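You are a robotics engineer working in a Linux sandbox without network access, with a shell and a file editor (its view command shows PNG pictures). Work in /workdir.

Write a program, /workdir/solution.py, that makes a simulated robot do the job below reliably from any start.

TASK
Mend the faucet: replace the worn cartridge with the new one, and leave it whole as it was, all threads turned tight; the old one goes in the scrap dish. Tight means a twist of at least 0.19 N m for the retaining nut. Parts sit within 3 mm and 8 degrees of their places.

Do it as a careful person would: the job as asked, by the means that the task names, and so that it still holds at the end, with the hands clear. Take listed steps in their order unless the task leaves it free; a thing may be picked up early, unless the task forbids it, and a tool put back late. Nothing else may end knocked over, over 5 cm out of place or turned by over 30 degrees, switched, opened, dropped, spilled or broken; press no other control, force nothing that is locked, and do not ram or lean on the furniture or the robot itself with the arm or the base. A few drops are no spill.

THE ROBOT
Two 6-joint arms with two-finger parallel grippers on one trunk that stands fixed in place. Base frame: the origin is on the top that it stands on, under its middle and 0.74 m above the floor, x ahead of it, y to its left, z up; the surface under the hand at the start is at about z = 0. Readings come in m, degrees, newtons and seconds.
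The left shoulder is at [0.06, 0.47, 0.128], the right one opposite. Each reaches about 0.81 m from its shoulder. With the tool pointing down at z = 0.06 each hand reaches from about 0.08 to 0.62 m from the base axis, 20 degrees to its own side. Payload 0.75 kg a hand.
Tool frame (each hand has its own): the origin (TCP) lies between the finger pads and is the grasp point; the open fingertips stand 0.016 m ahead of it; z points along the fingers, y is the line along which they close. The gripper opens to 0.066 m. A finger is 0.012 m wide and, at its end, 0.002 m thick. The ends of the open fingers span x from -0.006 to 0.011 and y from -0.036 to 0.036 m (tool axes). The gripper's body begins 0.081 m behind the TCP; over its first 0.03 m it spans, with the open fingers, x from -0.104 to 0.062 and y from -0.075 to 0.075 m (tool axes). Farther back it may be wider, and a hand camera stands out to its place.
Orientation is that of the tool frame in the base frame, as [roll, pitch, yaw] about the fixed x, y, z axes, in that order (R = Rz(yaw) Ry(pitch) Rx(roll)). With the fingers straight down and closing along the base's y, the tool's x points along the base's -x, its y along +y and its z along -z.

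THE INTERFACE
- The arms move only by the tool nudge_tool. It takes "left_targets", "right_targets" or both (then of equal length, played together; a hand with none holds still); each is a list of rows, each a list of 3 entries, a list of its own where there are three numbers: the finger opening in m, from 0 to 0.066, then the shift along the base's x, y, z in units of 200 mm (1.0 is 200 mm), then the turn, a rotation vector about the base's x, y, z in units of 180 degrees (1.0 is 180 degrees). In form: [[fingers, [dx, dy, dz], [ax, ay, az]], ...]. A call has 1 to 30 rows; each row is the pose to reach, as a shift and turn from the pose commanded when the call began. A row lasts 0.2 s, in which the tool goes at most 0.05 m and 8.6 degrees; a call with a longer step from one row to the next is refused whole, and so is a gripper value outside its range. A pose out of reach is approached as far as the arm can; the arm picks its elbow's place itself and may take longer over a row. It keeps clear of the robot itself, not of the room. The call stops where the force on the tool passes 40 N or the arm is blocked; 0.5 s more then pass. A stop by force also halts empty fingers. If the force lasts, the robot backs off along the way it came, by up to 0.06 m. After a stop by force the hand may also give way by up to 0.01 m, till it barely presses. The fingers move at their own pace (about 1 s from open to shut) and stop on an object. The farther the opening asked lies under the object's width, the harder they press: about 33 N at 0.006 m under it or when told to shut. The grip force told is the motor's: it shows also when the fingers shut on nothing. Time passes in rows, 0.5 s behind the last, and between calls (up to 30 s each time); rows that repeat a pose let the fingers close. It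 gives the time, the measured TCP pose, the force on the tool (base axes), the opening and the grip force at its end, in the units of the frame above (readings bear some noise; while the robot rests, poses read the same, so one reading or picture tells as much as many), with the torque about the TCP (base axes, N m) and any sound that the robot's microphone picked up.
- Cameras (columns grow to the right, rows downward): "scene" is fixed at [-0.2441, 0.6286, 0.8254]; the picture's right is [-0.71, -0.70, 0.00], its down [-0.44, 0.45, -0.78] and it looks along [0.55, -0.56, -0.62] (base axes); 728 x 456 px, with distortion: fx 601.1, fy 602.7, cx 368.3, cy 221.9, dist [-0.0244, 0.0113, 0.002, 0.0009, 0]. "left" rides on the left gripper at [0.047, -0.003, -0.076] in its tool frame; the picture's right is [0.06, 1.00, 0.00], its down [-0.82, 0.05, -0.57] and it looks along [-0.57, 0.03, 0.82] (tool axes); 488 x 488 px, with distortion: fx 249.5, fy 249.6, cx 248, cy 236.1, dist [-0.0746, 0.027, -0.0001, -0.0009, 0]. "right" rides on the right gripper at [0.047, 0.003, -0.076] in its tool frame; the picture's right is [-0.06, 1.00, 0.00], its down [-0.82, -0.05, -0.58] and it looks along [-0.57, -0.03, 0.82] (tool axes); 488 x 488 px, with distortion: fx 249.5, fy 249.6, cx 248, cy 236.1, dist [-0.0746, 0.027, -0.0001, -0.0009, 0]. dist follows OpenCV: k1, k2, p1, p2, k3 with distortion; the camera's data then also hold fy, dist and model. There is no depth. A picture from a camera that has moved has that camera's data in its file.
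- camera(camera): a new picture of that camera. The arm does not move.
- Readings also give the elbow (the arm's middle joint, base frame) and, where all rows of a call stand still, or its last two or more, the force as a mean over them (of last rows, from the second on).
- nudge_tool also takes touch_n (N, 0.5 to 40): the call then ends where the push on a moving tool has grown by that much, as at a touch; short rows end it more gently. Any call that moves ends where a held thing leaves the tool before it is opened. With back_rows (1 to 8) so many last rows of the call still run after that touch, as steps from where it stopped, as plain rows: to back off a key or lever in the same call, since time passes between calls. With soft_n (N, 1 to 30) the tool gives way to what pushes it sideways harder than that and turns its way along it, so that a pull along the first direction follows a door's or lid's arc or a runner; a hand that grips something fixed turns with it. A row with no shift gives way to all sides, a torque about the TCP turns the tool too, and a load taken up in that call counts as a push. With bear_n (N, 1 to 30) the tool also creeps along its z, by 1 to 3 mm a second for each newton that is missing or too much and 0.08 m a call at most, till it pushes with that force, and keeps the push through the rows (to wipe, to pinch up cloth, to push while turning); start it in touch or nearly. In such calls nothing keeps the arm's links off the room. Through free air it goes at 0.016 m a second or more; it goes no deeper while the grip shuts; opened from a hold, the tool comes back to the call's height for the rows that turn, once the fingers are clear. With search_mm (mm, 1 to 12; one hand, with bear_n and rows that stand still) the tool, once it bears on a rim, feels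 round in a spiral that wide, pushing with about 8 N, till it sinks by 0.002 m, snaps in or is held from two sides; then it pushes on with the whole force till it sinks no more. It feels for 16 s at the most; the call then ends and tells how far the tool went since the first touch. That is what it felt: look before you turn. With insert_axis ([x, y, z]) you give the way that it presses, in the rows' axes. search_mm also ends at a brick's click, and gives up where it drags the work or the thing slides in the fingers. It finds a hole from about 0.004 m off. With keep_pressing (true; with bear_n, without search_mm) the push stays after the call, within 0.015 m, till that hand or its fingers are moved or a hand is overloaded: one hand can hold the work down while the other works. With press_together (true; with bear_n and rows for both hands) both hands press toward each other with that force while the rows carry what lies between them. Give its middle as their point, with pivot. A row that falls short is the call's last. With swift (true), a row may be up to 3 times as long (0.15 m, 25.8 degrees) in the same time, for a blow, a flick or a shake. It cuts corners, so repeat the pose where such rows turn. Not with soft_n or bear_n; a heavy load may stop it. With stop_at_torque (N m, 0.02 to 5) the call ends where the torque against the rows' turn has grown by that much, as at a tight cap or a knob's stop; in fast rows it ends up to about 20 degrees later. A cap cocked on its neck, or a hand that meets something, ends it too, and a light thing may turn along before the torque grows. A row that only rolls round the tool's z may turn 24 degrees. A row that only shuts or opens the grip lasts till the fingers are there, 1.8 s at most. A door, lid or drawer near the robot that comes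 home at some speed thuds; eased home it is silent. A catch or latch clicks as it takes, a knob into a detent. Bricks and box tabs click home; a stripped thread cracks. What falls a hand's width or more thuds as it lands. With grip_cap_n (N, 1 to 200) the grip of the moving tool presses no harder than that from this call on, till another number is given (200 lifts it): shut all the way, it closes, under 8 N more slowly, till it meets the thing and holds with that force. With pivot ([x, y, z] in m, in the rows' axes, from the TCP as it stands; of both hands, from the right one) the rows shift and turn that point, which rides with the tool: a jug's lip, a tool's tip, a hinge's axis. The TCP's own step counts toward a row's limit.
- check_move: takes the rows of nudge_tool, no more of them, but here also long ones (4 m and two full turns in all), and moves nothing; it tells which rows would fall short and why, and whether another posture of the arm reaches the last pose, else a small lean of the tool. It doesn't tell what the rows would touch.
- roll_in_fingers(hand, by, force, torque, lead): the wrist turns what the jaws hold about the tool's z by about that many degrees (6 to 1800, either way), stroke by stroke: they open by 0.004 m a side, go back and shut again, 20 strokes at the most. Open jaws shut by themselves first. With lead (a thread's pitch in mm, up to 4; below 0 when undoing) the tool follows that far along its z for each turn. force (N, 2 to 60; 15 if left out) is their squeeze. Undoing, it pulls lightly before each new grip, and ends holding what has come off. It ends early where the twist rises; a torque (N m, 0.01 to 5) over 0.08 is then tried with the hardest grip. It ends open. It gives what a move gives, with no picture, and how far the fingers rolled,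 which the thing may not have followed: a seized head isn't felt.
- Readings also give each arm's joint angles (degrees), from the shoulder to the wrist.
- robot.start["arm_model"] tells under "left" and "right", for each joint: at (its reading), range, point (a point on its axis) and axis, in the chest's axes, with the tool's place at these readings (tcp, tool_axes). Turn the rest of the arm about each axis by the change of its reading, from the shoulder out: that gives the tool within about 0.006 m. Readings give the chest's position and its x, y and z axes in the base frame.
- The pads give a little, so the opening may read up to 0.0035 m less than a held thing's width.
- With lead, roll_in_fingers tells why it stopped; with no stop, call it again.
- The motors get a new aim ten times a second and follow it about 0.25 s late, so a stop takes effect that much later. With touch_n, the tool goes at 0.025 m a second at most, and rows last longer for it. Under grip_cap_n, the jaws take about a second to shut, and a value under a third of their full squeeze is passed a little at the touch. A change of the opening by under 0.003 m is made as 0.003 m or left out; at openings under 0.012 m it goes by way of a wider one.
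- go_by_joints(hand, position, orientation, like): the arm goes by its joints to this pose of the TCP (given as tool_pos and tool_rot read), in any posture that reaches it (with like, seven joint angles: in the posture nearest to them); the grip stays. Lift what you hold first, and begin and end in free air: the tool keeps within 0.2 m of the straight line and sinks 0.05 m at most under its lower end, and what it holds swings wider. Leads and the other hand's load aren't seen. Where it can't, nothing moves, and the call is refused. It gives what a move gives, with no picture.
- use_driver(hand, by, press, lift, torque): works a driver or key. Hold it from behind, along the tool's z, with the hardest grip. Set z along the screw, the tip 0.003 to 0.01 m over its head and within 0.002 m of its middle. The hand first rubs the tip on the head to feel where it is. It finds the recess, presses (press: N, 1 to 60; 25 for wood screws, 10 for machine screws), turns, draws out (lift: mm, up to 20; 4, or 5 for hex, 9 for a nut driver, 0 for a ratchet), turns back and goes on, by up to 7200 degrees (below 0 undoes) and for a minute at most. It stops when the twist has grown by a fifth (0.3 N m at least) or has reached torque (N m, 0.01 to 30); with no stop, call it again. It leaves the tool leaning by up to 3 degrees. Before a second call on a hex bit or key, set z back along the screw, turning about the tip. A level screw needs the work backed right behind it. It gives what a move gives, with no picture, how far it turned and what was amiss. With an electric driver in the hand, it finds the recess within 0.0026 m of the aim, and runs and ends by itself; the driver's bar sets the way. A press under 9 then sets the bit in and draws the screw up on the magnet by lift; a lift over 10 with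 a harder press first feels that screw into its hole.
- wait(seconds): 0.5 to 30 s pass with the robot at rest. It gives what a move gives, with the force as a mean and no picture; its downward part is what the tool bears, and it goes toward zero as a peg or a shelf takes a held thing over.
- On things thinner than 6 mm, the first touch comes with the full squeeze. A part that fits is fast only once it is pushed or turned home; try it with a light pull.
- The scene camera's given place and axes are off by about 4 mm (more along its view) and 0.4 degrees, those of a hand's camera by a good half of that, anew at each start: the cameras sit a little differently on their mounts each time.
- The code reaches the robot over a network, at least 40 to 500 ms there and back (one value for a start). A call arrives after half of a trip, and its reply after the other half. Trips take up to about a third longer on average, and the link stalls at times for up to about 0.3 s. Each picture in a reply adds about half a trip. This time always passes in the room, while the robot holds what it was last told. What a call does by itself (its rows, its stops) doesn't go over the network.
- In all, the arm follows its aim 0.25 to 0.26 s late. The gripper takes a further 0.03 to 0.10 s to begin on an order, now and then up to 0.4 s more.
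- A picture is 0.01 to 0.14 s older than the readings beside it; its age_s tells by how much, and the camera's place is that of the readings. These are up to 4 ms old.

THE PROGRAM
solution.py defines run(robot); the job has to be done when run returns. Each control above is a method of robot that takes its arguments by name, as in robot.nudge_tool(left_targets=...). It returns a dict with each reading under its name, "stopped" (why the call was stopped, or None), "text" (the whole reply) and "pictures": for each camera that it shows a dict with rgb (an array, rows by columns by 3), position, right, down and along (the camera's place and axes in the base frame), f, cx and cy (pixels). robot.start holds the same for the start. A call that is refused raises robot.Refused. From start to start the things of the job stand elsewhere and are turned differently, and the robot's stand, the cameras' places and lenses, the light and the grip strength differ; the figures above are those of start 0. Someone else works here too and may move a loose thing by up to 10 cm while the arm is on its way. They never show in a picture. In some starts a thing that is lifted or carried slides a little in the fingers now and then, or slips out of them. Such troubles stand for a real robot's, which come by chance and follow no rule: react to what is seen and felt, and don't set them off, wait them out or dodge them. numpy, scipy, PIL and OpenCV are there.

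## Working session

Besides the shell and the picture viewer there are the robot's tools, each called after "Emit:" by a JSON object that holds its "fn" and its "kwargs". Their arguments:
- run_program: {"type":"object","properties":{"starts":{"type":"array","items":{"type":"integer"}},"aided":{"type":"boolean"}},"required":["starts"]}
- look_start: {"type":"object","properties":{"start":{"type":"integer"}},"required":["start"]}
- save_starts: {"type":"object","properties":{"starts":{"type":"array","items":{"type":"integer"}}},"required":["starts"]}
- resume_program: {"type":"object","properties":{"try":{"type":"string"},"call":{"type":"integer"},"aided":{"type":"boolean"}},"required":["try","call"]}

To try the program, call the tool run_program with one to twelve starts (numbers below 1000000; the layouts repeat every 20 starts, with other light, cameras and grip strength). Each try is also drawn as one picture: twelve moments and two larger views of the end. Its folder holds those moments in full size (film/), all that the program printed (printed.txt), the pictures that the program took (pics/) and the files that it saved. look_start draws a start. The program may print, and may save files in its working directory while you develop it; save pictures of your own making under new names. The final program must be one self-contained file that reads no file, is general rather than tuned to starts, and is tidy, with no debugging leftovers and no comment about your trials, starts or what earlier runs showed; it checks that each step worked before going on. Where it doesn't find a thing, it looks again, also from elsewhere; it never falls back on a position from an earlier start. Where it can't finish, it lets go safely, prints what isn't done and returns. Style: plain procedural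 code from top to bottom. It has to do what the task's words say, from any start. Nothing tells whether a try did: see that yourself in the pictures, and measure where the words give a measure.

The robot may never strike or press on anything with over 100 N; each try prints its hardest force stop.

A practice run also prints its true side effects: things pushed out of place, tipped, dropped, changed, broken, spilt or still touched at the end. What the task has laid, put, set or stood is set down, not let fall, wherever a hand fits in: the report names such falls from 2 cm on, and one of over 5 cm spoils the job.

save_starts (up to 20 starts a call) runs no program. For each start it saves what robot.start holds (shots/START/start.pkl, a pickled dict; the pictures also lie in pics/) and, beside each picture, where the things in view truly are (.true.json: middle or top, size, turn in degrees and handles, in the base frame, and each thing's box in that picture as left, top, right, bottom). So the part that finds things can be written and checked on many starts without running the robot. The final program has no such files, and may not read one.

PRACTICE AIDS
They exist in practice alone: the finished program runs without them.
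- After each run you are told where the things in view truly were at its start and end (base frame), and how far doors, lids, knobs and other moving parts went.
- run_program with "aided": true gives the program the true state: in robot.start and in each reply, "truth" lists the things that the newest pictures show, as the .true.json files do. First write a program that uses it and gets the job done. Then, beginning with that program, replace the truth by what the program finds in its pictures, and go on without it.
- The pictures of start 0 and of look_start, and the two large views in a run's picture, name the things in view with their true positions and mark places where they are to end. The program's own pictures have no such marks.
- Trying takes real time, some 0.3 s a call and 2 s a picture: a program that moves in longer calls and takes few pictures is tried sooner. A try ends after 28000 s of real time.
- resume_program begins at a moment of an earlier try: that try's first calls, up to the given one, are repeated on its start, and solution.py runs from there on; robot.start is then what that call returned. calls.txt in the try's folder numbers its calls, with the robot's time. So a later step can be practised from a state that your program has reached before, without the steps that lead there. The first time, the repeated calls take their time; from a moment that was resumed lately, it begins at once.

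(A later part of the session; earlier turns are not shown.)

```bash
cd /workdir; ls; wc -l dev/src/*.py; cat dev/stub.py; cat dev/lg.sh; ls runs | tail -20
```

```text
dev
pics
runs
shots
solution.py
start0
v
  361 dev/src/10_base.py
   85 dev/src/20_vision.py
  143 dev/src/25_things.py
  103 dev/src/30_travel.py
  148 dev/src/35_seeing.py
  188 dev/src/40_handling.py
   91 dev/src/45_nut.py
  202 dev/src/50_job.py
 1321 total
import sys; sys.path.insert(0,'/workdir/dev')
from harness import run
#!/bin/bash
# lg.sh RUN FROM TO
awk -v a=$2 -v b=$3 '$1+0>=a && $1+0<=b' /workdir/runs/$1*/log.txt | grep -v "travel\|lift_clear\|fingers(0\.\|free_hand\|lower(" | sed 's/ F\[.*w / w /; s/  */ /g' | cut -c1-${4:-140}
044_start143
044_start144
044_start145
044_start146
045_start147
045_start148
048_start147
048_start149
048_start150
048_start151
048_start152
048_start153
049_start154
049_start155
049_start156
049_start157
049_start158
049_start159
050_start154
051_start154
```

```bash
cd /workdir; cat dev/src/10_base.py dev/src/20_vision.py
```

```text
"""Replaces the faucet's worn cartridge with the new one.

Each hand first calibrates its arm from its own pictures. The right hand takes the faucet apart
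and puts it together again; the left one brings the new cartridge into the right one's reach.
Things are found by matching their edges in the hand cameras' pictures. Lengths are in metres.
"""
import cv2
import numpy as np
from scipy.optimize import least_squares
from scipy.spatial.transform import Rotation

UP = np.array([0.0, 0.0, 1.0])
JOINTS = [0, 1, 3, 4, 5, 6]                              # the readings that belong to real joints
BAND = np.radians([0.30, 0.48, 0.45, 0.09, 0.12, 0.28])  # how far friction lets each joint trail
GIVE = np.radians([0.30, 0.24, 0.24, 0.0, 0.0, 0.0])     # how far each joint yields to one N m
WRIST = 0.2                                              # from the TCP back to the wrist
REACH = 0.59                                             # from the shoulder to the wrist, at most
ELBOW = 0.085                                            # how far the upper arm may lean toward a side wall
OPEN = 0.066


# ---------------------------------------------------------------- poses: (rotation matrix, place)

def turn(vector):
    return cv2.Rodrigues(np.asarray(vector, float))[0]


def turn_between(new, old):
    return Rotation.from_matrix(new @ old.T).as_rotvec()


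def yawed(yaw):
    return turn(UP * np.radians(yaw))


def yaw_of(rot):
    return np.degrees(np.arctan2(rot[1, 0], rot[0, 0]))


def tilt_of(rot):
    return np.degrees(np.arccos(np.clip(rot[2, 2], -1, 1)))


def down(yaw, lean=0.0):
    """Fingers down, the camera looking toward yaw; lean swings the fingers that way."""
    return yawed(yaw) @ turn([0, -np.radians(lean), 0]) @ np.diag([-1.0, 1.0, -1.0])


def chain(outer, inner):
    return outer[0] @ inner[0], outer[1] + outer[0] @ inner[1]


def undo(pose):
    return pose[0].T, -pose[0].T @ pose[1]


def raised(pose, height):
    return pose[0], pose[1] + UP * height


def square_up(matrix):
    u, _, v = np.linalg.svd(matrix)
    return u @ v


# ---------------------------------------------------------------- the arm's geometry

def read_pose(reply, hand):
    rot = Rotation.from_euler("xyz", reply[hand + "_tool_rot"], degrees=True).as_matrix()
    return rot, np.array(reply[hand + "_tool_pos"], float)


def camera_pose(picture):
    axes = np.array([picture["right"], picture["down"], picture["along"]]).T
    return square_up(axes), np.array(picture["position"], float)


def make_arm(robot, hand):
    """All that is known of one arm and of what it has seen, in its own calibrated frame."""
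    start = robot.start
    model, chest = start["arm_model"][hand], np.array(start["chest position"])
    axes = np.array(model["axis"])[JOINTS]
    arm = dict(robot=robot, hand=hand, axes=axes / np.linalg.norm(axes, axis=1, keepdims=True),
               points=np.array(model["point"])[JOINTS] + chest, at=np.radians(model["at"])[JOINTS],
               limits=np.radians(model["range"])[JOINTS], tcp=np.array(model["tcp"]) + chest,
               tool=square_up(np.array(model["tool_axes"]).T),
               camera=chain(undo(read_pose(start, hand)), camera_pose(start["pictures"][hand])),
               offset=np.zeros(6), mount=np.zeros(6), sag=np.zeros(6), table=0.0,
               opening=OPEN, push=0.0, held=None, stack={}, things={}, shunned=[])
    note(arm, start)
    arm["aim"] = arm["q"] + sag(arm, arm["q"])
    return arm


def forward(arm, q):
    """The tool's pose at these joint angles, and the Jacobian."""
    rot, pos, axes, points = np.eye(3), np.zeros(3), [], []
    for axis, point, angle in zip(arm["axes"], arm["points"], q - arm["at"]):
        axes.append(rot @ axis)
        points.append(rot @ point + pos)
        rot = rot @ turn(axis * angle)
        pos = points[-1] - rot @ point
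    tcp = rot @ arm["tcp"] + pos
    return rot @ arm["tool"], tcp, np.vstack([np.cross(axes, tcp - np.array(points)).T, np.array(axes).T])


def inverse(arm, pose, q):
    """Joint angles near q that give the pose, or None."""
    for _ in range(60):
        rot, pos, jacobian = forward(arm, q)
        miss = np.r_[pose[1] - pos, turn_between(pose[0], rot)]
        if np.abs(miss).max() < 1e-6:
            return q
        step = np.linalg.solve(jacobian.T @ jacobian + 1e-6 * np.eye(6), jacobian.T @ miss)
        q = q + step / max(1.0, np.abs(step).max() / 0.4)
    return None


def stretch(arm, rot, pos):
    """The wrist's distance from the shoulder."""
    return np.linalg.norm(pos - WRIST * rot[..., 2] - arm["points"][1], axis=-1)


def posture(arm, rot, pos):
    """Roughly, the shoulder's two angles and the elbow's angle at a tool pose."""
    way, length = pos - WRIST * rot[:, 2] - arm["points"][1], stretch(arm, rot, pos)
    bend = np.arccos(min(length / 0.606, 1))
    return np.arctan2(way[1], way[0]) * arm["axes"][0][2], np.arccos(way[2] / length) - bend - 0.18, 2 * bend + 0.19


def elbow_out(q):
    """How far the upper arm leans out beside the shoulder."""
    return -0.306 * np.sin(q[0]) * np.sin(q[1])


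def within_reach(arm, pose):
    """The pose, with the fingers leaning outward if it is too far off or bends the wrist too much, and inward if it is too near."""
    rot, pos = pose
    side = np.cross(pos - arm["points"][0], UP) / np.hypot(*(pos - arm["points"][0])[:2])
    for _ in range(60):
        q = posture(arm, rot, pos)
        forearm = turn(arm["axes"][0] * q[0]) @ [np.sin(q[1] + q[2]), 0, np.cos(q[1] + q[2])]
        lean = int(stretch(arm, rot, pos) > REACH + 0.005 or forearm @ rot[:, 2] < -0.37) - int(q[1] < 0 and elbow_out(q) > ELBOW)
        if not lean:
            break
        rot = turn(side * 0.015 * lean) @ rot
    return rot, pos


def leeway(arm, q):
    """How far the joints are from the ends of their ranges."""
    return -1.0 if q is None else (np.ptp(arm["limits"], axis=1) / 2 - abs(q - arm["offset"] - arm["limits"].mean(1))).min()


def solve(arm, pose):
    """The true joint angles for a pose, with the elbow up and the wrist bent down, or None."""
    q = np.r_[posture(arm, *pose), 0.0, 0.0, 0.0]
    rot, _, jacobian = forward(arm, q)
    (x, y, z), axes = rot.T @ pose[0][:, 2], rot.T @ jacobian[3:]
    q[3:5] = np.arctan2(y * axes[1, 4], x * axes[1, 4]) * axes[2, 3], np.arctan2(np.hypot(x, y), z)
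    q[5] = np.radians(yaw_of(forward(arm, q)[0].T @ pose[0])) * axes[2, 5]
    q = inverse(arm, pose, q)
    return q if leeway(arm, q) > 0.15 and q[4] > 0.25 else None


def note(arm, reply):
    """Keeps a reply; the pose in it is read more finely than the joints."""
    q = np.radians(reply[arm["hand"] + "_joint angles"])[JOINTS]
    exact = inverse(arm, read_pose(reply, arm["hand"]), q)
    arm["reply"], arm["q"] = reply, q if exact is None else exact
    return reply


def reading(arm, name):
    return arm["reply"][arm["hand"] + "_" + name]


def joints(arm):
    return arm["q"] + arm["offset"]


def tool(arm):
    return forward(arm, joints(arm))[:2]


# ---------------------------------------------------------------- moving

def sag(arm, q):
    """How far the command has to lead the joints to bear the arm's weight."""
    reach = np.hypot(*(forward(arm, q)[1] - arm["points"][0])[:2])
    return arm["sag"] + np.radians([0, -0.65 - 3.5 * (reach - 0.33), -0.45, 0, 0, 0])


def play(arm, path, free=True, push=0.0, hold=0, **options):
    """Runs through true joint angles, each led by its friction, pushing down with push newtons.

    In free air, what the joints still miss corrects the sag. Tells whether the path was run whole;
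    a stop that wasn't asked for is a mishap, and so is the loss of what the hand holds.
    """
    if min(leeway(arm, q) for q in path) < min(0.06, leeway(arm, joints(arm)) - 0.02):
        raise RuntimeError("a place is out of the %s arm's reach" % arm["hand"])
    for first in range(0, len(path), 27):
        part = [q - arm["offset"] for q in path[first:first + 27]]
        start, (rot0, pos0, jacobian), rows = arm["q"], forward(arm, arm["aim"]), []
        leads = BAND * np.clip(np.gradient([start] + part, axis=0)[1:] * len(part) / np.radians(0.1), -1, 1)
        for q, lead, force in zip(part, leads, np.linspace(arm["push"], push, len(part) + 1)[1:]):
            aim = q + sag(arm, q) + lead - GIVE * jacobian[2] * force
            rot, pos, _ = forward(arm, aim)
            rows.append(np.r_[(pos - pos0) / 0.2, turn_between(rot, rot0) / np.pi])
        lead_in = int(max(np.linalg.norm(rows[0][:3]) / 0.23, np.linalg.norm(rows[0][3:]) / 0.045))
        rows = [rows[0] * (i + 1) / (lead_in + 1) for i in range(lead_in)] + rows + rows[-1:] * hold
        targets = [[arm["opening"], row[:3].tolist(), row[3:].tolist()] for row in rows]
        reply = note(arm, arm["robot"].nudge_tool(**{arm["hand"] + "_targets": targets}, **options))
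        stop, short = reply["stopped"], "out of reach" in reply["text"]
        arm["aim"], arm["push"] = (arm["q"] + sag(arm, arm["q"]), 0.0) if stop or short else (aim, push)
        if arm["held"] and reading(arm, "width") < arm["width"] - 0.003:
            raise RuntimeError("the %s slipped in the fingers" % arm["held"])
        if stop and options:
            return False
        if stop or free and np.linalg.norm(forward(arm, arm["q"])[1] - forward(arm, q)[1]) > 0.025:
            raise RuntimeError("the %s arm was stopped (%s)" % (arm["hand"], stop or "it falls short"))
        if free and not short:
            went, slack = arm["q"] - start, aim - arm["q"] - sag(arm, arm["q"])
            slid = (went * lead > 0) & (abs(went) > np.radians(0.15))
            change = np.where(slid, 0.4 * (slack - lead), 0.7 * (slack - np.clip(slack, -BAND, BAND)))
            lag = arm["sag"] + np.clip(change, -0.015, 0.015)
            arm["sag"] = np.clip(lag, -0.02, 0.02)
            arm["aim"] = aim - lag + arm["sag"]
    return True


def move(arm, pose, step=0.02, free=True):
    """Moves the tool along a straight line, step metres a row."""
    rot0, pos0 = tool(arm)
    spin = turn_between(pose[0], rot0)
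    count = int(max(np.linalg.norm(pose[1] - pos0) / step, np.linalg.norm(spin) / np.radians(6))) + 1
    path = [joints(arm)]
    while len(path) <= count and path[-1] is not None:
        part = len(path) / count
        path.append(inverse(arm, within_reach(arm, (turn(spin * part) @ rot0, pos0 + (pose[1] - pos0) * part)), path[-1]))
    play(arm, path[1:], free)


def sweep(arm, start, end):
    """Evenly spaced joint angles from start to end, near enough to each other for rows."""
    if end is None:
        raise RuntimeError("a place is out of the %s arm's reach" % arm["hand"])
    poses = [forward(arm, q) for q in np.linspace(start, end, 9)]
    pace = max(max(np.linalg.norm(b[1] - a[1]) / 0.03, np.linalg.norm(turn_between(b[0], a[0])) / np.radians(7))
               for a, b in zip(poses, poses[1:]))
    return list(np.linspace(start, end, int(8 * pace) + 2)[1:])


def settle(arm, pose, within=0.0008):
    """Works the tool onto a nearby pose; joints that would only stick are left alone."""
    weight = np.array([1, 1, 0.5, 0.05, 0.05, 0.05])
    for _ in range(5):
        q = joints(arm)
        rot, pos, jacobian = forward(arm, q)
        miss = np.r_[pose[1] - pos, turn_between(pose[0], rot)]
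        if np.linalg.norm(miss[:2]) < within and abs(miss[2]) < 2 * within and np.linalg.norm(miss[3:]) < 20 * within:
            return
        if np.linalg.norm(miss[:3]) > 0.012:
            raise RuntimeError("something is in the %s hand's way" % arm["hand"])
        loose = abs(np.linalg.solve(jacobian, miss)) > np.radians([0.2, 0.3, 0.35, 0, 0, 0.4])
        q[loose] += np.linalg.lstsq(jacobian[:, loose] * weight[:, None], miss * weight, rcond=None)[0]
        play(arm, [q], hold=1)


def fingers(arm, opening):
    """Opens or shuts the fingers and tells their width."""
    arm["opening"] = opening
    note(arm, arm["robot"].nudge_tool(**{arm["hand"] + "_targets": [[opening, [0, 0, 0], [0, 0, 0]]] * 3}))
    return reading(arm, "width")


# ---------------------------------------------------------------- pictures and calibration

def look(arm):
    picture = arm["robot"].camera(camera=arm["hand"])["pictures"][arm["hand"]]
    exact = inverse(arm, chain(camera_pose(picture), undo(arm["camera"])), arm["q"])
    view = dict(rgb=picture["rgb"], q=arm["q"] if exact is None else exact,
                dist=np.array(picture.get("dist", np.zeros(5)), float),
                lens=np.array([[picture["f"], 0, picture["cx"]], [0, picture.get("fy", picture["f"]), picture["cy"]], [0, 0, 1]]))
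    view["rot"], view["pos"] = true_camera(arm, view["q"])
    return view


def true_camera(arm, q):
    rot, pos = arm["camera"]
    return chain(forward(arm, q + arm["offset"]), (rot @ turn(arm["mount"][:3]), pos + arm["mount"][3:]))


def project(view, points):
    local = (points - view["pos"]) @ view["rot"]
    k1, k2, p1, p2, k3 = view["dist"]
    depth = np.maximum(local[..., 2], 1e-3)
    x, y = local[..., 0] / depth, local[..., 1] / depth
    r = np.minimum(x * x + y * y, 3.0)
    gain = 1 + r * (k1 + r * (k2 + r * k3))
    flat = np.stack([x * gain + 2 * p1 * x * y + p2 * (r + 2 * x * x), y * gain + 2 * p2 * x * y + p1 * (r + 2 * y * y)], -1)
    return flat * view["lens"].diagonal()[:2] + view["lens"][:2, 2]


def camera_rays(view, pixels):
    pixels = np.asarray(pixels, float).reshape(-1, 1, 2)
    flat = cv2.undistortPointsIter(pixels, view["lens"], view["dist"], None, None, (3, 20, 1e-8)).reshape(-1, 2)
    rays = np.c_[flat, np.ones(len(flat))]
    return rays / np.linalg.norm(rays, axis=1, keepdims=True)


def match_views(views):
    """Pairs of rays that show the same spot: first view, second view, first ray, second ray."""
    bright = np.median([view["rgb"].max(2) for view in views], 0)
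    no_fingers = cv2.erode((bright > 0.45 * np.percentile(bright, 75)).astype(np.uint8), np.ones((9, 9)))
    sift = cv2.SIFT_create(2000, contrastThreshold=0.01, enable_precise_upscale=True)
    found, pairs = [], []
    for view in views:
        spots, codes = sift.detectAndCompute(cv2.cvtColor(view["rgb"], cv2.COLOR_RGB2GRAY), no_fingers)
        found.append((camera_rays(view, [spot.pt for spot in spots]), np.sqrt(codes / codes.sum(1, keepdims=True))))
    for i, (rays_a, codes_a) in enumerate(found):
        for j, (rays_b, codes_b) in enumerate(found[:i]):
            gap = np.sqrt(np.maximum(2 - 2 * codes_a @ codes_b.T, 0))
            best, two = gap.argmin(1), np.partition(gap, 1, axis=1)
            a = np.flatnonzero((two[:, 0] < 0.75 * two[:, 1]) & (gap.argmin(0)[best] == np.arange(len(best))))
            pairs.append(np.c_[np.full(len(a), i), np.full(len(a), j), rays_a[a], rays_b[best[a]]])
    pairs = np.vstack(pairs)
    return pairs[:, 0].astype(int), pairs[:, 1].astype(int), pairs[:, 2:5], pairs[:, 5:]


def calibrate(arm, views):
    """Fits the joints' offsets, the camera's mount and the table's height to overlapping views."""
    first, second, rays_a, rays_b = match_views(views)

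    def misses(x):
        arm["offset"], arm["mount"], arm["table"] = np.r_[0, x[:5]], x[5:11], x[11]
        rot, pos = map(np.array, zip(*[true_camera(arm, view["q"]) for view in views]))
        a, b = np.einsum("nij,nj->ni", rot[first], rays_a), np.einsum("nij,nj->ni", rot[second], rays_b)
        base = pos[second] - pos[first]
        plane_a, plane_b = np.cross(base, a), np.cross(base, b)
        across = (plane_a * b).sum(1) / np.sqrt((plane_a ** 2).sum(1) + (plane_b ** 2).sum(1))
        spot = pos[first] + a * (x[11] - pos[first, 2:]) / np.minimum(a[:, 2:], -0.05) - pos[second]
        along = (np.cross(b, spot) * plane_b).sum(1) / np.linalg.norm(spot, axis=1) / np.linalg.norm(plane_b, axis=1)
        return 250 * across, 180 * along, np.maximum(a[:, 2], b[:, 2]) < -0.5

    spread = np.r_[np.radians([0.7, 0.7, 4, 0.7, 4, 0.25, 0.25, 0.25]), 0.002, 0.002, 0.002, 0.01]
    x = np.zeros(12)
    for scale, flat in [(4, 0), (2, 0), (1, 0), (0.5, 0), (0.4, 4), (0.4, 2), (0.4, 1), (0.3, 0.6), (0.3, 0.4), (0.3, 0.4)]:
        across, along, steep = misses(x)
        weight = 1 / (1 + (across / scale) ** 2 / 4)
        on_table = steep * weight / (1 + (along / flat) ** 2 / 4) / flat if flat else 0 * weight

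        def cost(y):
            across, along, _ = misses(y * spread)
            return np.r_[across * weight / scale / 2, along * on_table / 2, y]

        x = least_squares(cost, x / spread, max_nfev=4).x * spread
    across, along, steep = misses(x)
    for view in views:
        view["rot"], view["pos"] = true_camera(arm, view["q"])
    return int((abs(across) < 0.7).sum()), int((steep & (abs(across) < 0.7) & (abs(along) < 0.8)).sum())


# ---------------------------------------------------------------- finding things by their edges

def circle(radius, z, count=48):
    """Samples of an edge, in each row a point, the edge's direction and how far it lies aside as a round side's outline."""
    a = np.arange(count) * 2 * np.pi / count
    return np.c_[radius * np.cos(a), radius * np.sin(a), np.full(count, z), -np.sin(a), np.cos(a), 0 * a, 0 * a]


def stroke(start, end, count=6, aside=0.0):
    way = np.subtract(end, start)
    return np.c_[start + np.outer((np.arange(count) + 0.5) / count, way), np.tile([*way / np.linalg.norm(way), aside], (count, 1))]


def outline(radius, foot, top, count):
    return np.vstack([stroke([0, 0, foot], [0, 0, top], count, side * radius) for side in (1, -1)])


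def rectangle(x, y, z, count=6):
    corners = np.array([[x, y, z], [-x, y, z], [-x, -y, z], [x, -y, z]])
    return np.vstack([stroke(corners[i - 1], corners[i], count) for i in range(4)])


def shifted(model, x, y, z):
    return model + [x, y, z, 0, 0, 0, 0]


def edges(view, blur):
    """Edge strength against its surroundings, as a vector of twice the edge's angle."""
    if blur not in view:
        image = cv2.GaussianBlur(np.sqrt(view["rgb"].astype(np.float32) + 6), (0, 0), blur)
        gx, gy = cv2.Sobel(image, -1, 1, 0), cv2.Sobel(image, -1, 0, 1)
        twice = np.dstack([(gy * gy - gx * gx).sum(2), -2 * (gx * gy).sum(2)])
        strength = np.sqrt(np.linalg.norm(twice, axis=2)) + 1e-6
        view[blur] = twice / (strength * (cv2.GaussianBlur(strength, (0, 0), 2 * blur + 1) + 1.0 / blur))[..., None]
    return view[blur]


def agreement(views, model, rots, places, blur):
    """How well the model's edges lie on the pictures' edges, for many poses at once."""
    middles = model[:, :3] @ np.swapaxes(rots, -1, -2) + places[:, None]
    points, ways, total = middles, model[:, 3:6] @ np.swapaxes(rots, -1, -2), 0
    for view in views:
        if model[:, 6].any():
            aside = np.cross(ways, middles - view["pos"])
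            points = middles + aside * model[:, 6:] / np.linalg.norm(aside, axis=2, keepdims=True)
        pixels = project(view, points)
        dx, dy = np.moveaxis(project(view, points + 0.0005 * ways) - pixels, -1, 0)
        seen = cv2.remap(edges(view, blur), pixels.astype(np.float32), None, cv2.INTER_LINEAR)
        total = total + ((seen[..., 0] * (dx * dx - dy * dy) + seen[..., 1] * 2 * dx * dy) / (dx * dx + dy * dy + 1e-9)).mean(1)
    return total / len(views)


def fit(views, model, pose, spread, axes=np.eye(3)):
    """The best pose near the given one, and its score. spread: the likely shift along and turn about the axes."""
    rng = np.random.default_rng(0)
    mean, shape = np.zeros(6), np.eye(6)
    for blur in (2.0, 2.0, 1.2, 1.2, 0.7, 0.7, 0.7, 0.7):
        draws = mean + rng.normal(size=(300, 6)) @ shape
        steps = draws * spread
        rots = Rotation.from_rotvec(steps[:, 3:] @ axes.T).as_matrix() @ pose[0]
        places = pose[1] + steps[:, :3] @ axes.T
        scores = agreement(views, model, rots, places, blur)
        best = np.argsort(0.004 * (draws ** 2 * (np.array(spread) > 0)).sum(1) - scores)[:20]
        mean, shape = draws[best].mean(0), 1.2 * np.linalg.cholesky(np.cov(draws[best].T) + 1e-4 * np.eye(6)).T
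    return (rots[best[0]], places[best[0]]), scores[best[0]]


def grid(middle, half, step):
    across = np.arange(-half, half + step / 2, step)
    return np.array([[x, y, 0] for x in across for y in across]) + middle


def scan(views, model, places, step, yaws, tilt=0, loose=False):
    """The best pose with this tilt among these places and yaws, and its score; if loose, any height and tilt near them."""
    rots = [yawed(yaw) @ turn([0, np.radians(tilt), 0]) for yaw in yaws]
    scores = np.array([np.concatenate([agreement(views, model, rot, some, 400 * step)
                                       for some in np.array_split(places, len(places) // 1000 + 1)]) for rot in rots])
    spread, found = [step / 2, step / 2, step * loose, 0.1 * loose, 0.1 * loose, np.radians(np.ptp(yaws[:2])) / 2], []
    for _ in range(4):
        i, j = np.unravel_index(scores.argmax(), scores.shape)
        found.append(fit(views, model, (rots[i], places[j]), spread))
        scores[max(i - 1, 0):i + 2, np.linalg.norm(places - places[j], axis=1) < 2.5 * step] = -1
    return max(found, key=lambda pair: pair[1])
```

```bash
cd /workdir; cat dev/src/25_things.py dev/src/30_travel.py
```

```text
# ---------------------------------------------------------------- the things, each from the middle of its foot

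# The faucet's parts from the bottom up, and the height at which each one sits.
SEATS = {"cartridge": 0.105, "ring": 0.145, "nut": 0.123, "shroud": 0.126, "handle": 0.169}
THREAD = 0.0046      # how much higher the nut sits on the start of its thread
BLOCK = 0.0305       # the height of the block that the faucet stands on
DISH = 0.004         # the height of the dish's floor
SOCKET = np.vstack([circle(0.0215, 0.128), circle(0.018, 0.128)])
NECK = np.vstack([circle(0.012, 0.0596, 32), rectangle(0.0057, 0.0037, 0.0843)])
EDGES = {
    "faucet": shifted(rectangle(0.1193, 0.0644, BLOCK, 12), -0.05, 0, 0),
    "dish": rectangle(0.0637, 0.0535, 0.027, 10),
    "card": np.vstack([stroke([-0.2115, y, z], [0.2115, y, z], 14) for y, z in [(-0.097, 0), (0.047, 0.265)]]
                      + [stroke([x, -0.097, 0], [x, 0.047, 0.265], 10) for x in (-0.2115, 0.2115)]),
    "cartridge": np.vstack([circle(0.0175, 0.0402), circle(0.0122, 0.041, 24), NECK]),
    "ring": np.vstack([circle(0.0194, 0.008), circle(0.0125, 0.0075, 32)]),
    "nut": np.vstack([circle(0.0255, 0.0325), circle(0.0127, 0.032, 32)]),
    "shroud": np.vstack([circle(0.0288, 0.0337), circle(0.0135, 0.032, 32)]),
    "handle": np.vstack([circle(0.013, 0.028), circle(0.0158, 0.0245, 16),
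                         stroke([-0.0725, 0.008, 0.0358], [-0.0725, -0.008, 0.0358])]
                        + [stroke([-0.02, y, 0.0268], [-0.0725, y, 0.0358], 14) for y in (0.008, -0.008)]
                        + [shifted(circle(0.002, 0.0282, 8), 0, y, 0) for y in (0.00295, -0.00295)])}

# The edges of parts that lean, lie or stand on their heads, by their tilt.
LEANING = -28
WHOLE_CARTRIDGE = np.vstack([circle(0.0175, 0, 16), circle(0.0175, 0.04, 24), circle(0.012, 0.0596, 16), outline(0.0175, 0, 0.04, 16),
                             outline(0.012, 0.041, 0.0596, 8), outline(0.0055, 0.062, 0.084, 8)])
TILTED = {
    **{(name, tilt): EDGES[name] for name in SEATS for tilt in (0, LEANING)},
    ("cartridge", LEANING): WHOLE_CARTRIDGE,
    ("cartridge", 90): WHOLE_CARTRIDGE,
    ("nut", 90): np.vstack([circle(0.025, 0, 32), circle(0.025, 0.0325, 32), outline(0.025, 0, 0.0325, 16)]),
    ("nut", 180): np.vstack([circle(0.0255, 0), circle(0.0222, 0, 32), circle(0.0127, 0.031, 24)]),
    ("shroud", 90): np.vstack([circle(0.0295, 0, 32), circle(0.0295, 0.033, 32), outline(0.0295, 0, 0.033, 16)]),
    ("shroud", 180): np.vstack([circle(0.029, 0), circle(0.0135, 0.032, 32)]),
    ("handle", 173): np.vstack([circle(0.0152, 0), rectangle(0.0068, 0.0045, 0, 4), stroke([-0.072, 0.008, 0.0307], [-0.072, -0.008, 0.0307])]
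                               + [stroke([-0.02, y, 0.0204], [-0.072, y, 0.0307], 14) for y in (0.008, -0.008)])}

FIXED = ("table", "robot", "side walls")

# The room that things take, as upright rounded boxes: x, y, half length, half width, rounding, top.
BOXES = {
    "table": [[0, 0, 1, 1, 0, 0]],
    "robot": [[0, 0, 0, 0, 0.03, 1], [0, 0, 0, 0, 0.06, 0.1]]
             + [[0.06, y, 0, 0, radius, top] for y in (0.47, -0.47) for radius, top in [(0.125, 0.08), (0.1, 0.15)]],
    "side walls": [[0, -0.7, 1, 0.1, 0, 1], [0, 0.7, 1, 0.1, 0, 1]],
    "wall behind the card": [[0.51, 0, 0.4, 1, 0, 1]],
    "faucet": [[-0.05, 0, 0.12, 0.065, 0, BLOCK], [0, 0, 0, 0, 0.027, 0.129], [-0.08, 0, 0.06, 0, 0.012, 0.125]],
    "dish": [[0.063 * s, 0, 0, 0.055, 0.003, 0.028] for s in (1, -1)] + [[0, 0.053 * s, 0.065, 0, 0.003, 0.028] for s in (1, -1)],
    "card": [[0, 0.012 * i, 0.212, 0.097 - 0.012 * i, 0, 0.0442 * (i + 1)] for i in range(6)],
    "scrap": [[0, 0, 0, 0, 0.03, 0.09]],
    "spare": [[0, 0, 0, 0, 0.021, 0.084]],
    "cartridge": [[0, 0, 0, 0, 0.021, 0.04], [0, 0, 0, 0, 0.012, 0.084]],
    "ring": [[0, 0, 0, 0, 0.02, 0.008]],
    "nut": [[0, 0, 0, 0, 0.026, 0.033]],
    "shroud": [[0, 0, 0, 0, 0.03, 0.034]],
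    "handle": [[0, 0, 0, 0, 0.016, 0.028], [-0.035, 0, 0, 0, 0.016, 0.034], [-0.062, 0, 0, 0, 0.016, 0.039]]}

# The room that half a hand takes, as balls in the tool frame: x, y, z, radius, share of the opening in y.
BALLS = np.array([[0.002, 0.003, 0.008, 0.009, 0.5], [0, 0.008, -0.015, 0.018, 0.5], [0, 0.012, -0.045, 0.028, 0.5],
                  [0, 0.055, -0.083, 0.025, 0], [0, 0, -0.085, 0.03, 0], [0.047, 0, -0.08, 0.016, 0],
                  [-0.06, 0, -0.12, 0.03, 0], [-0.098, 0, -0.11, 0.03, 0], [0, 0, -0.13, 0.045, 0], [0, 0, -0.19, 0.045, 0]])

# The tool's leans against a part, the handiest first, and the tilt at which each one can put the part down.
LEANS = {35: 0, 55: 0, 0: 0, -35: 0, 75: 90, -75: -90, 90: 90, -90: -90, 110: 90, -110: -90, -125: -90, 145: 90,
         180: 180, 160: 180, -160: 180}
ANY_WAY = [180, 150, 210, 120, 240, 90, 270, 60, 300, 30, 330, 0]
PADS = 0.006         # how far ahead of the TCP the pads hold a part


def grips(height, opening, width, yaws=ANY_WAY, leans=None):
    """Ways to take a part at a height on its axis: the tool's pose in its frame, the fingers' opening, their width when shut."""
    return [dict(pose=(down(yaw, lean), UP * height - PADS * down(yaw, lean)[:, 2]), lean=lean, straight=not leans,
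                 opening=opening, width=width) for lean in leans or [0] for yaw in yaws]


# Straight grips are for taking parts off and putting them on, slanted ones for fetching them and standing them up.
STRAIGHT = {"handle": grips(0.014, 0.055, 0.028, [180, 0]), "shroud": grips(0.017, OPEN, 0.0572), "nut": grips(0.017, OPEN, 0.0496),
            "ring": grips(0.0118, 0.06, 0.038), "cartridge": grips(0.074, 0.04, 0.007, [180, 0])}
SLANTED = {"handle": grips(0.014, 0.055, 0.028, [180, 0], [35, 55, 0, -35, 180, 160, -160])
           + grips(0.012, 0.055, 0.028, [0], [-125]) + grips(0.012, 0.055, 0.028, [180], [145]),
           "shroud": grips(0.017, OPEN, 0.0572, leans=LEANS), "nut": grips(0.017, OPEN, 0.0496, leans=LEANS),
           "ring": grips(0.0118, 0.06, 0.038, leans=LEANS),
           "cartridge": grips(0.057, 0.055, 0.0226, leans=LEANS) + grips(0.009, 0.06, 0.034, leans=[75, -75, 90, -90, 110, -110])}


def edges_of(name, rot):
    """The edges of a thing that is turned like this, without those of its underside."""
    tilts = [tilt for part, tilt in TILTED if part == name]
    model = TILTED[name, min(tilts, key=lambda tilt: abs(abs(tilt) - tilt_of(rot)))] if tilts else EDGES[name]
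    return model[model[:, :2] @ rot[2, :2] > -0.008] if tilt_of(rot) > 45 else model


def upright(pose):
    return tilt_of(pose[0]) < 10


def foot_height(name, tilt):
    """How high the middle of a tilted part's foot is over what the part rests on."""
    radius, height = {"cartridge": (0.0175, 0)}.get(name, BOXES[name][0][4:])
    return radius * abs(np.sin(np.radians(tilt))) + height * max(-np.cos(np.radians(tilt)), 0)


def in_dish(arm, places):
    rot, pos = arm["things"]["dish"]
    return (abs((places - pos) @ rot)[..., :2] < [0.06, 0.05]).all(-1)


def ground(arm, places):
    """How high over the table a part rests at these places."""
    rot, pos = arm["things"]["faucet"]
    return BLOCK * (abs((places - pos) @ rot + [0.05, 0, 0])[..., :2] < [0.12, 0.065]).all(-1) + DISH * in_dish(arm, places)


def off_axis(arm, place):
    """How far a place is from the faucet's axis."""
    return np.linalg.norm((place - arm["things"]["faucet"][1])[:2])


def seat(arm, name):
    """Where a part sits on the faucet, or is to be put on it."""
    return raised(arm["things"]["faucet"], arm["stack"].get(name, SEATS[name] + THREAD * (name == "nut")))


def pose_of(arm, name):
    return seat(arm, name) if name in arm["stack"] else arm["things"][name]


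def faucet_top(arm):
    """The edges that show on top of the faucet as it now stands: those of the topmost part, and all."""
    if not arm["stack"]:
        return SOCKET, SOCKET
    name, height = list(arm["stack"].items())[-1]
    own = shifted(EDGES[name], 0, 0, height)
    return own, own if name in ("cartridge", "handle") else np.vstack([own, shifted(NECK, 0, 0, SEATS["cartridge"])])


def top_of(arm, name):
    """How high a thing reaches; for the faucet, with the parts that are on it."""
    own = pose_of(arm, name)[1][2] + max(box[5] for box in BOXES[name])
    return max([own] + [top_of(arm, part) for part in arm["stack"] if name == "faucet"])


# ---------------------------------------------------------------- keeping clear

MARGIN = 0.02        # the gap that is kept where there is room for it
TIGHT = -0.005       # the least gap there may be; the balls are by that much bigger than the hand


def distance(arm, points, names, floor=-1.0, discs=0.0):
    """How far points, or level discs around them, are from the named things, as far as these are taller than floor."""
    least = np.ones(points.shape[:-1])
    for name in names:
        rot, pos = pose_of(arm, name)
        local = (points - pos) @ rot
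        for x, y, length, width, rounding, top in BOXES[name]:
            if top > floor:
                aside = np.linalg.norm(np.maximum(abs(local[..., :2] - [x, y]) - [length, width], 0), axis=-1) - rounding - discs
                beyond = np.maximum(local[..., 2] - top, -local[..., 2] * (name in SEATS))
                least = np.minimum(least, np.hypot(np.maximum(aside, 0), np.maximum(beyond, 0)))
    return least


def clearance(arm, poses, skip=(), floor=-1.0, opening=None):
    """For each tool pose, the least gap from the forearm, the hand and its load to what is taller than floor and isn't in skip."""
    half = BALLS[:, :3] + np.outer(BALLS[:, 4], [0, max(arm["opening"] if opening is None else opening, reading(arm, "width")), 0])
    points, balls, discs = np.vstack([half, half * [1, -1, 1]]), np.tile(BALLS[:, 3], (len(poses), 2)), np.zeros(2 * len(half))
    rots, places = map(np.array, zip(*poses))
    if arm["held"]:
        rot, pos = arm["in hand"]
        rims = np.array([[x, y, z, radius] for x, y, _, _, radius, top in BOXES[arm["held"]] for z in (0, top)])
        dips = np.outer(np.linalg.norm((rots @ rot)[:, :2, 2], axis=1), rims[:, 3])
        points, balls, discs = np.vstack([points, rims[:, :3] @ rot.T + pos]), np.c_[balls, dips], np.r_[discs, rims[:, 3]]
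    wrists, half_way = places - WRIST * rots[..., 2], np.minimum(stretch(arm, rots, places) / 2, 0.3)
    elbows = (wrists + arm["points"][1]) / 2 + np.outer(np.sqrt(0.303 ** 2 - half_way ** 2), UP)
    points = np.hstack([points @ np.swapaxes(rots, 1, 2) + places[:, None], np.linspace(wrists, elbows, 7, axis=1)[:, 1:5]])
    gaps = distance(arm, points, {*arm["things"], *arm["stack"]} - set(skip), floor, np.pad(discs, (0, 4)))
    return (gaps - np.pad(balls, [(0, 0), (0, 4)], constant_values=0.028)).min(1)


def room(arm, pose, skip=(), floor=-1.0, opening=None):
    """The least gap at a tool pose; -1 where the arm can't take the pose."""
    gap = min(clearance(arm, [pose], skip, floor, opening)[0], 2 * (ELBOW - elbow_out(posture(arm, *pose))))
    q = solve(arm, pose) if gap > TIGHT and stretch(arm, *pose) < REACH else None
    return -1.0 if q is None else min(gap, 0.05 * (np.pi - abs(q[5])))


def route(arm, pose):
    """The lowest safe way across to over a pose, as the tool pose to rise to and joint angles, or None."""
    here, plans = tool(arm), []
    for height in max(here[1][2], pose[1][2]) + np.arange(0, 0.3, 0.015):
        over_here, over_there = [within_reach(arm, (rot, np.r_[pos[:2], height])) for rot, pos in (here, pose)]
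        start, end = inverse(arm, over_here, joints(arm)), solve(arm, over_there)
        if height > 0.36 or start is None or end is None:
            break
        for corner in ((start + end) / 2, np.r_[start[:5], end[5]], np.r_[end[:5], start[5]]):
            path = sweep(arm, start, corner) + sweep(arm, corner, end)
            gap = clearance(arm, [forward(arm, q)[:2] for q in [start] + path]).min()
            plans.append((min(gap, 3 * (ELBOW + 0.009 - max(map(elbow_out, path))), MARGIN), -len(plans), over_here, path))
        if max(plans)[0] == MARGIN:
            break
    if plans and max(plans)[0] > min(0.003, clearance(arm, [here], floor=0.5)[0] - 0.003):
        return max(plans)[2:]


def travel(arm, pose):
    """Takes the tool to a pose: straight up, across, and straight down; by way of an open place if there is no direct way."""
    stops = (own_side(arm, 0.3, y, z, 30, 0) for z in (0.16, 0.22, 0.28) for y in (-0.25, -0.4))
    detours = ([stop] for stop in stops if room(arm, stop) > MARGIN and route(arm, stop)
               and route(dict(arm, q=solve(arm, stop) - arm["offset"]), pose))
    for goal in ([] if route(arm, pose) else next(detours, [])) + [pose]:
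        over_here, path = route(arm, goal) or (None, None)
        if not path:
            raise RuntimeError("the %s hand finds no free way" % arm["hand"])
        if over_here[1][2] > tool(arm)[1][2] + 0.004:
            move(arm, over_here)
        play(arm, path)
        if over_here[1][2] > goal[1][2] + 0.004:
            move(arm, goal)


def roomiest(options, gap, enough, what):
    """The first option whose gap is enough, or else the one with the widest gap."""
    best, widest = None, TIGHT
    for option in options:
        width = gap(option)
        if width > widest:
            best, widest = option, width
        if width >= enough:
            break
    if best is None:
        raise RuntimeError("there is no room " + what)
    return best


def bearing(arm, pos):
    """The direction from the shoulder to a place."""
    return np.degrees(np.arctan2(*(pos - arm["points"][0])[1::-1]))


def own_side(arm, x, y, z, yaw, lean):
    """A pose given for the right hand, mirrored if it is the left one's."""
    side = -np.sign(arm["points"][0][1])
    return down(side * yaw, lean), np.array([x, side * y, z])
```

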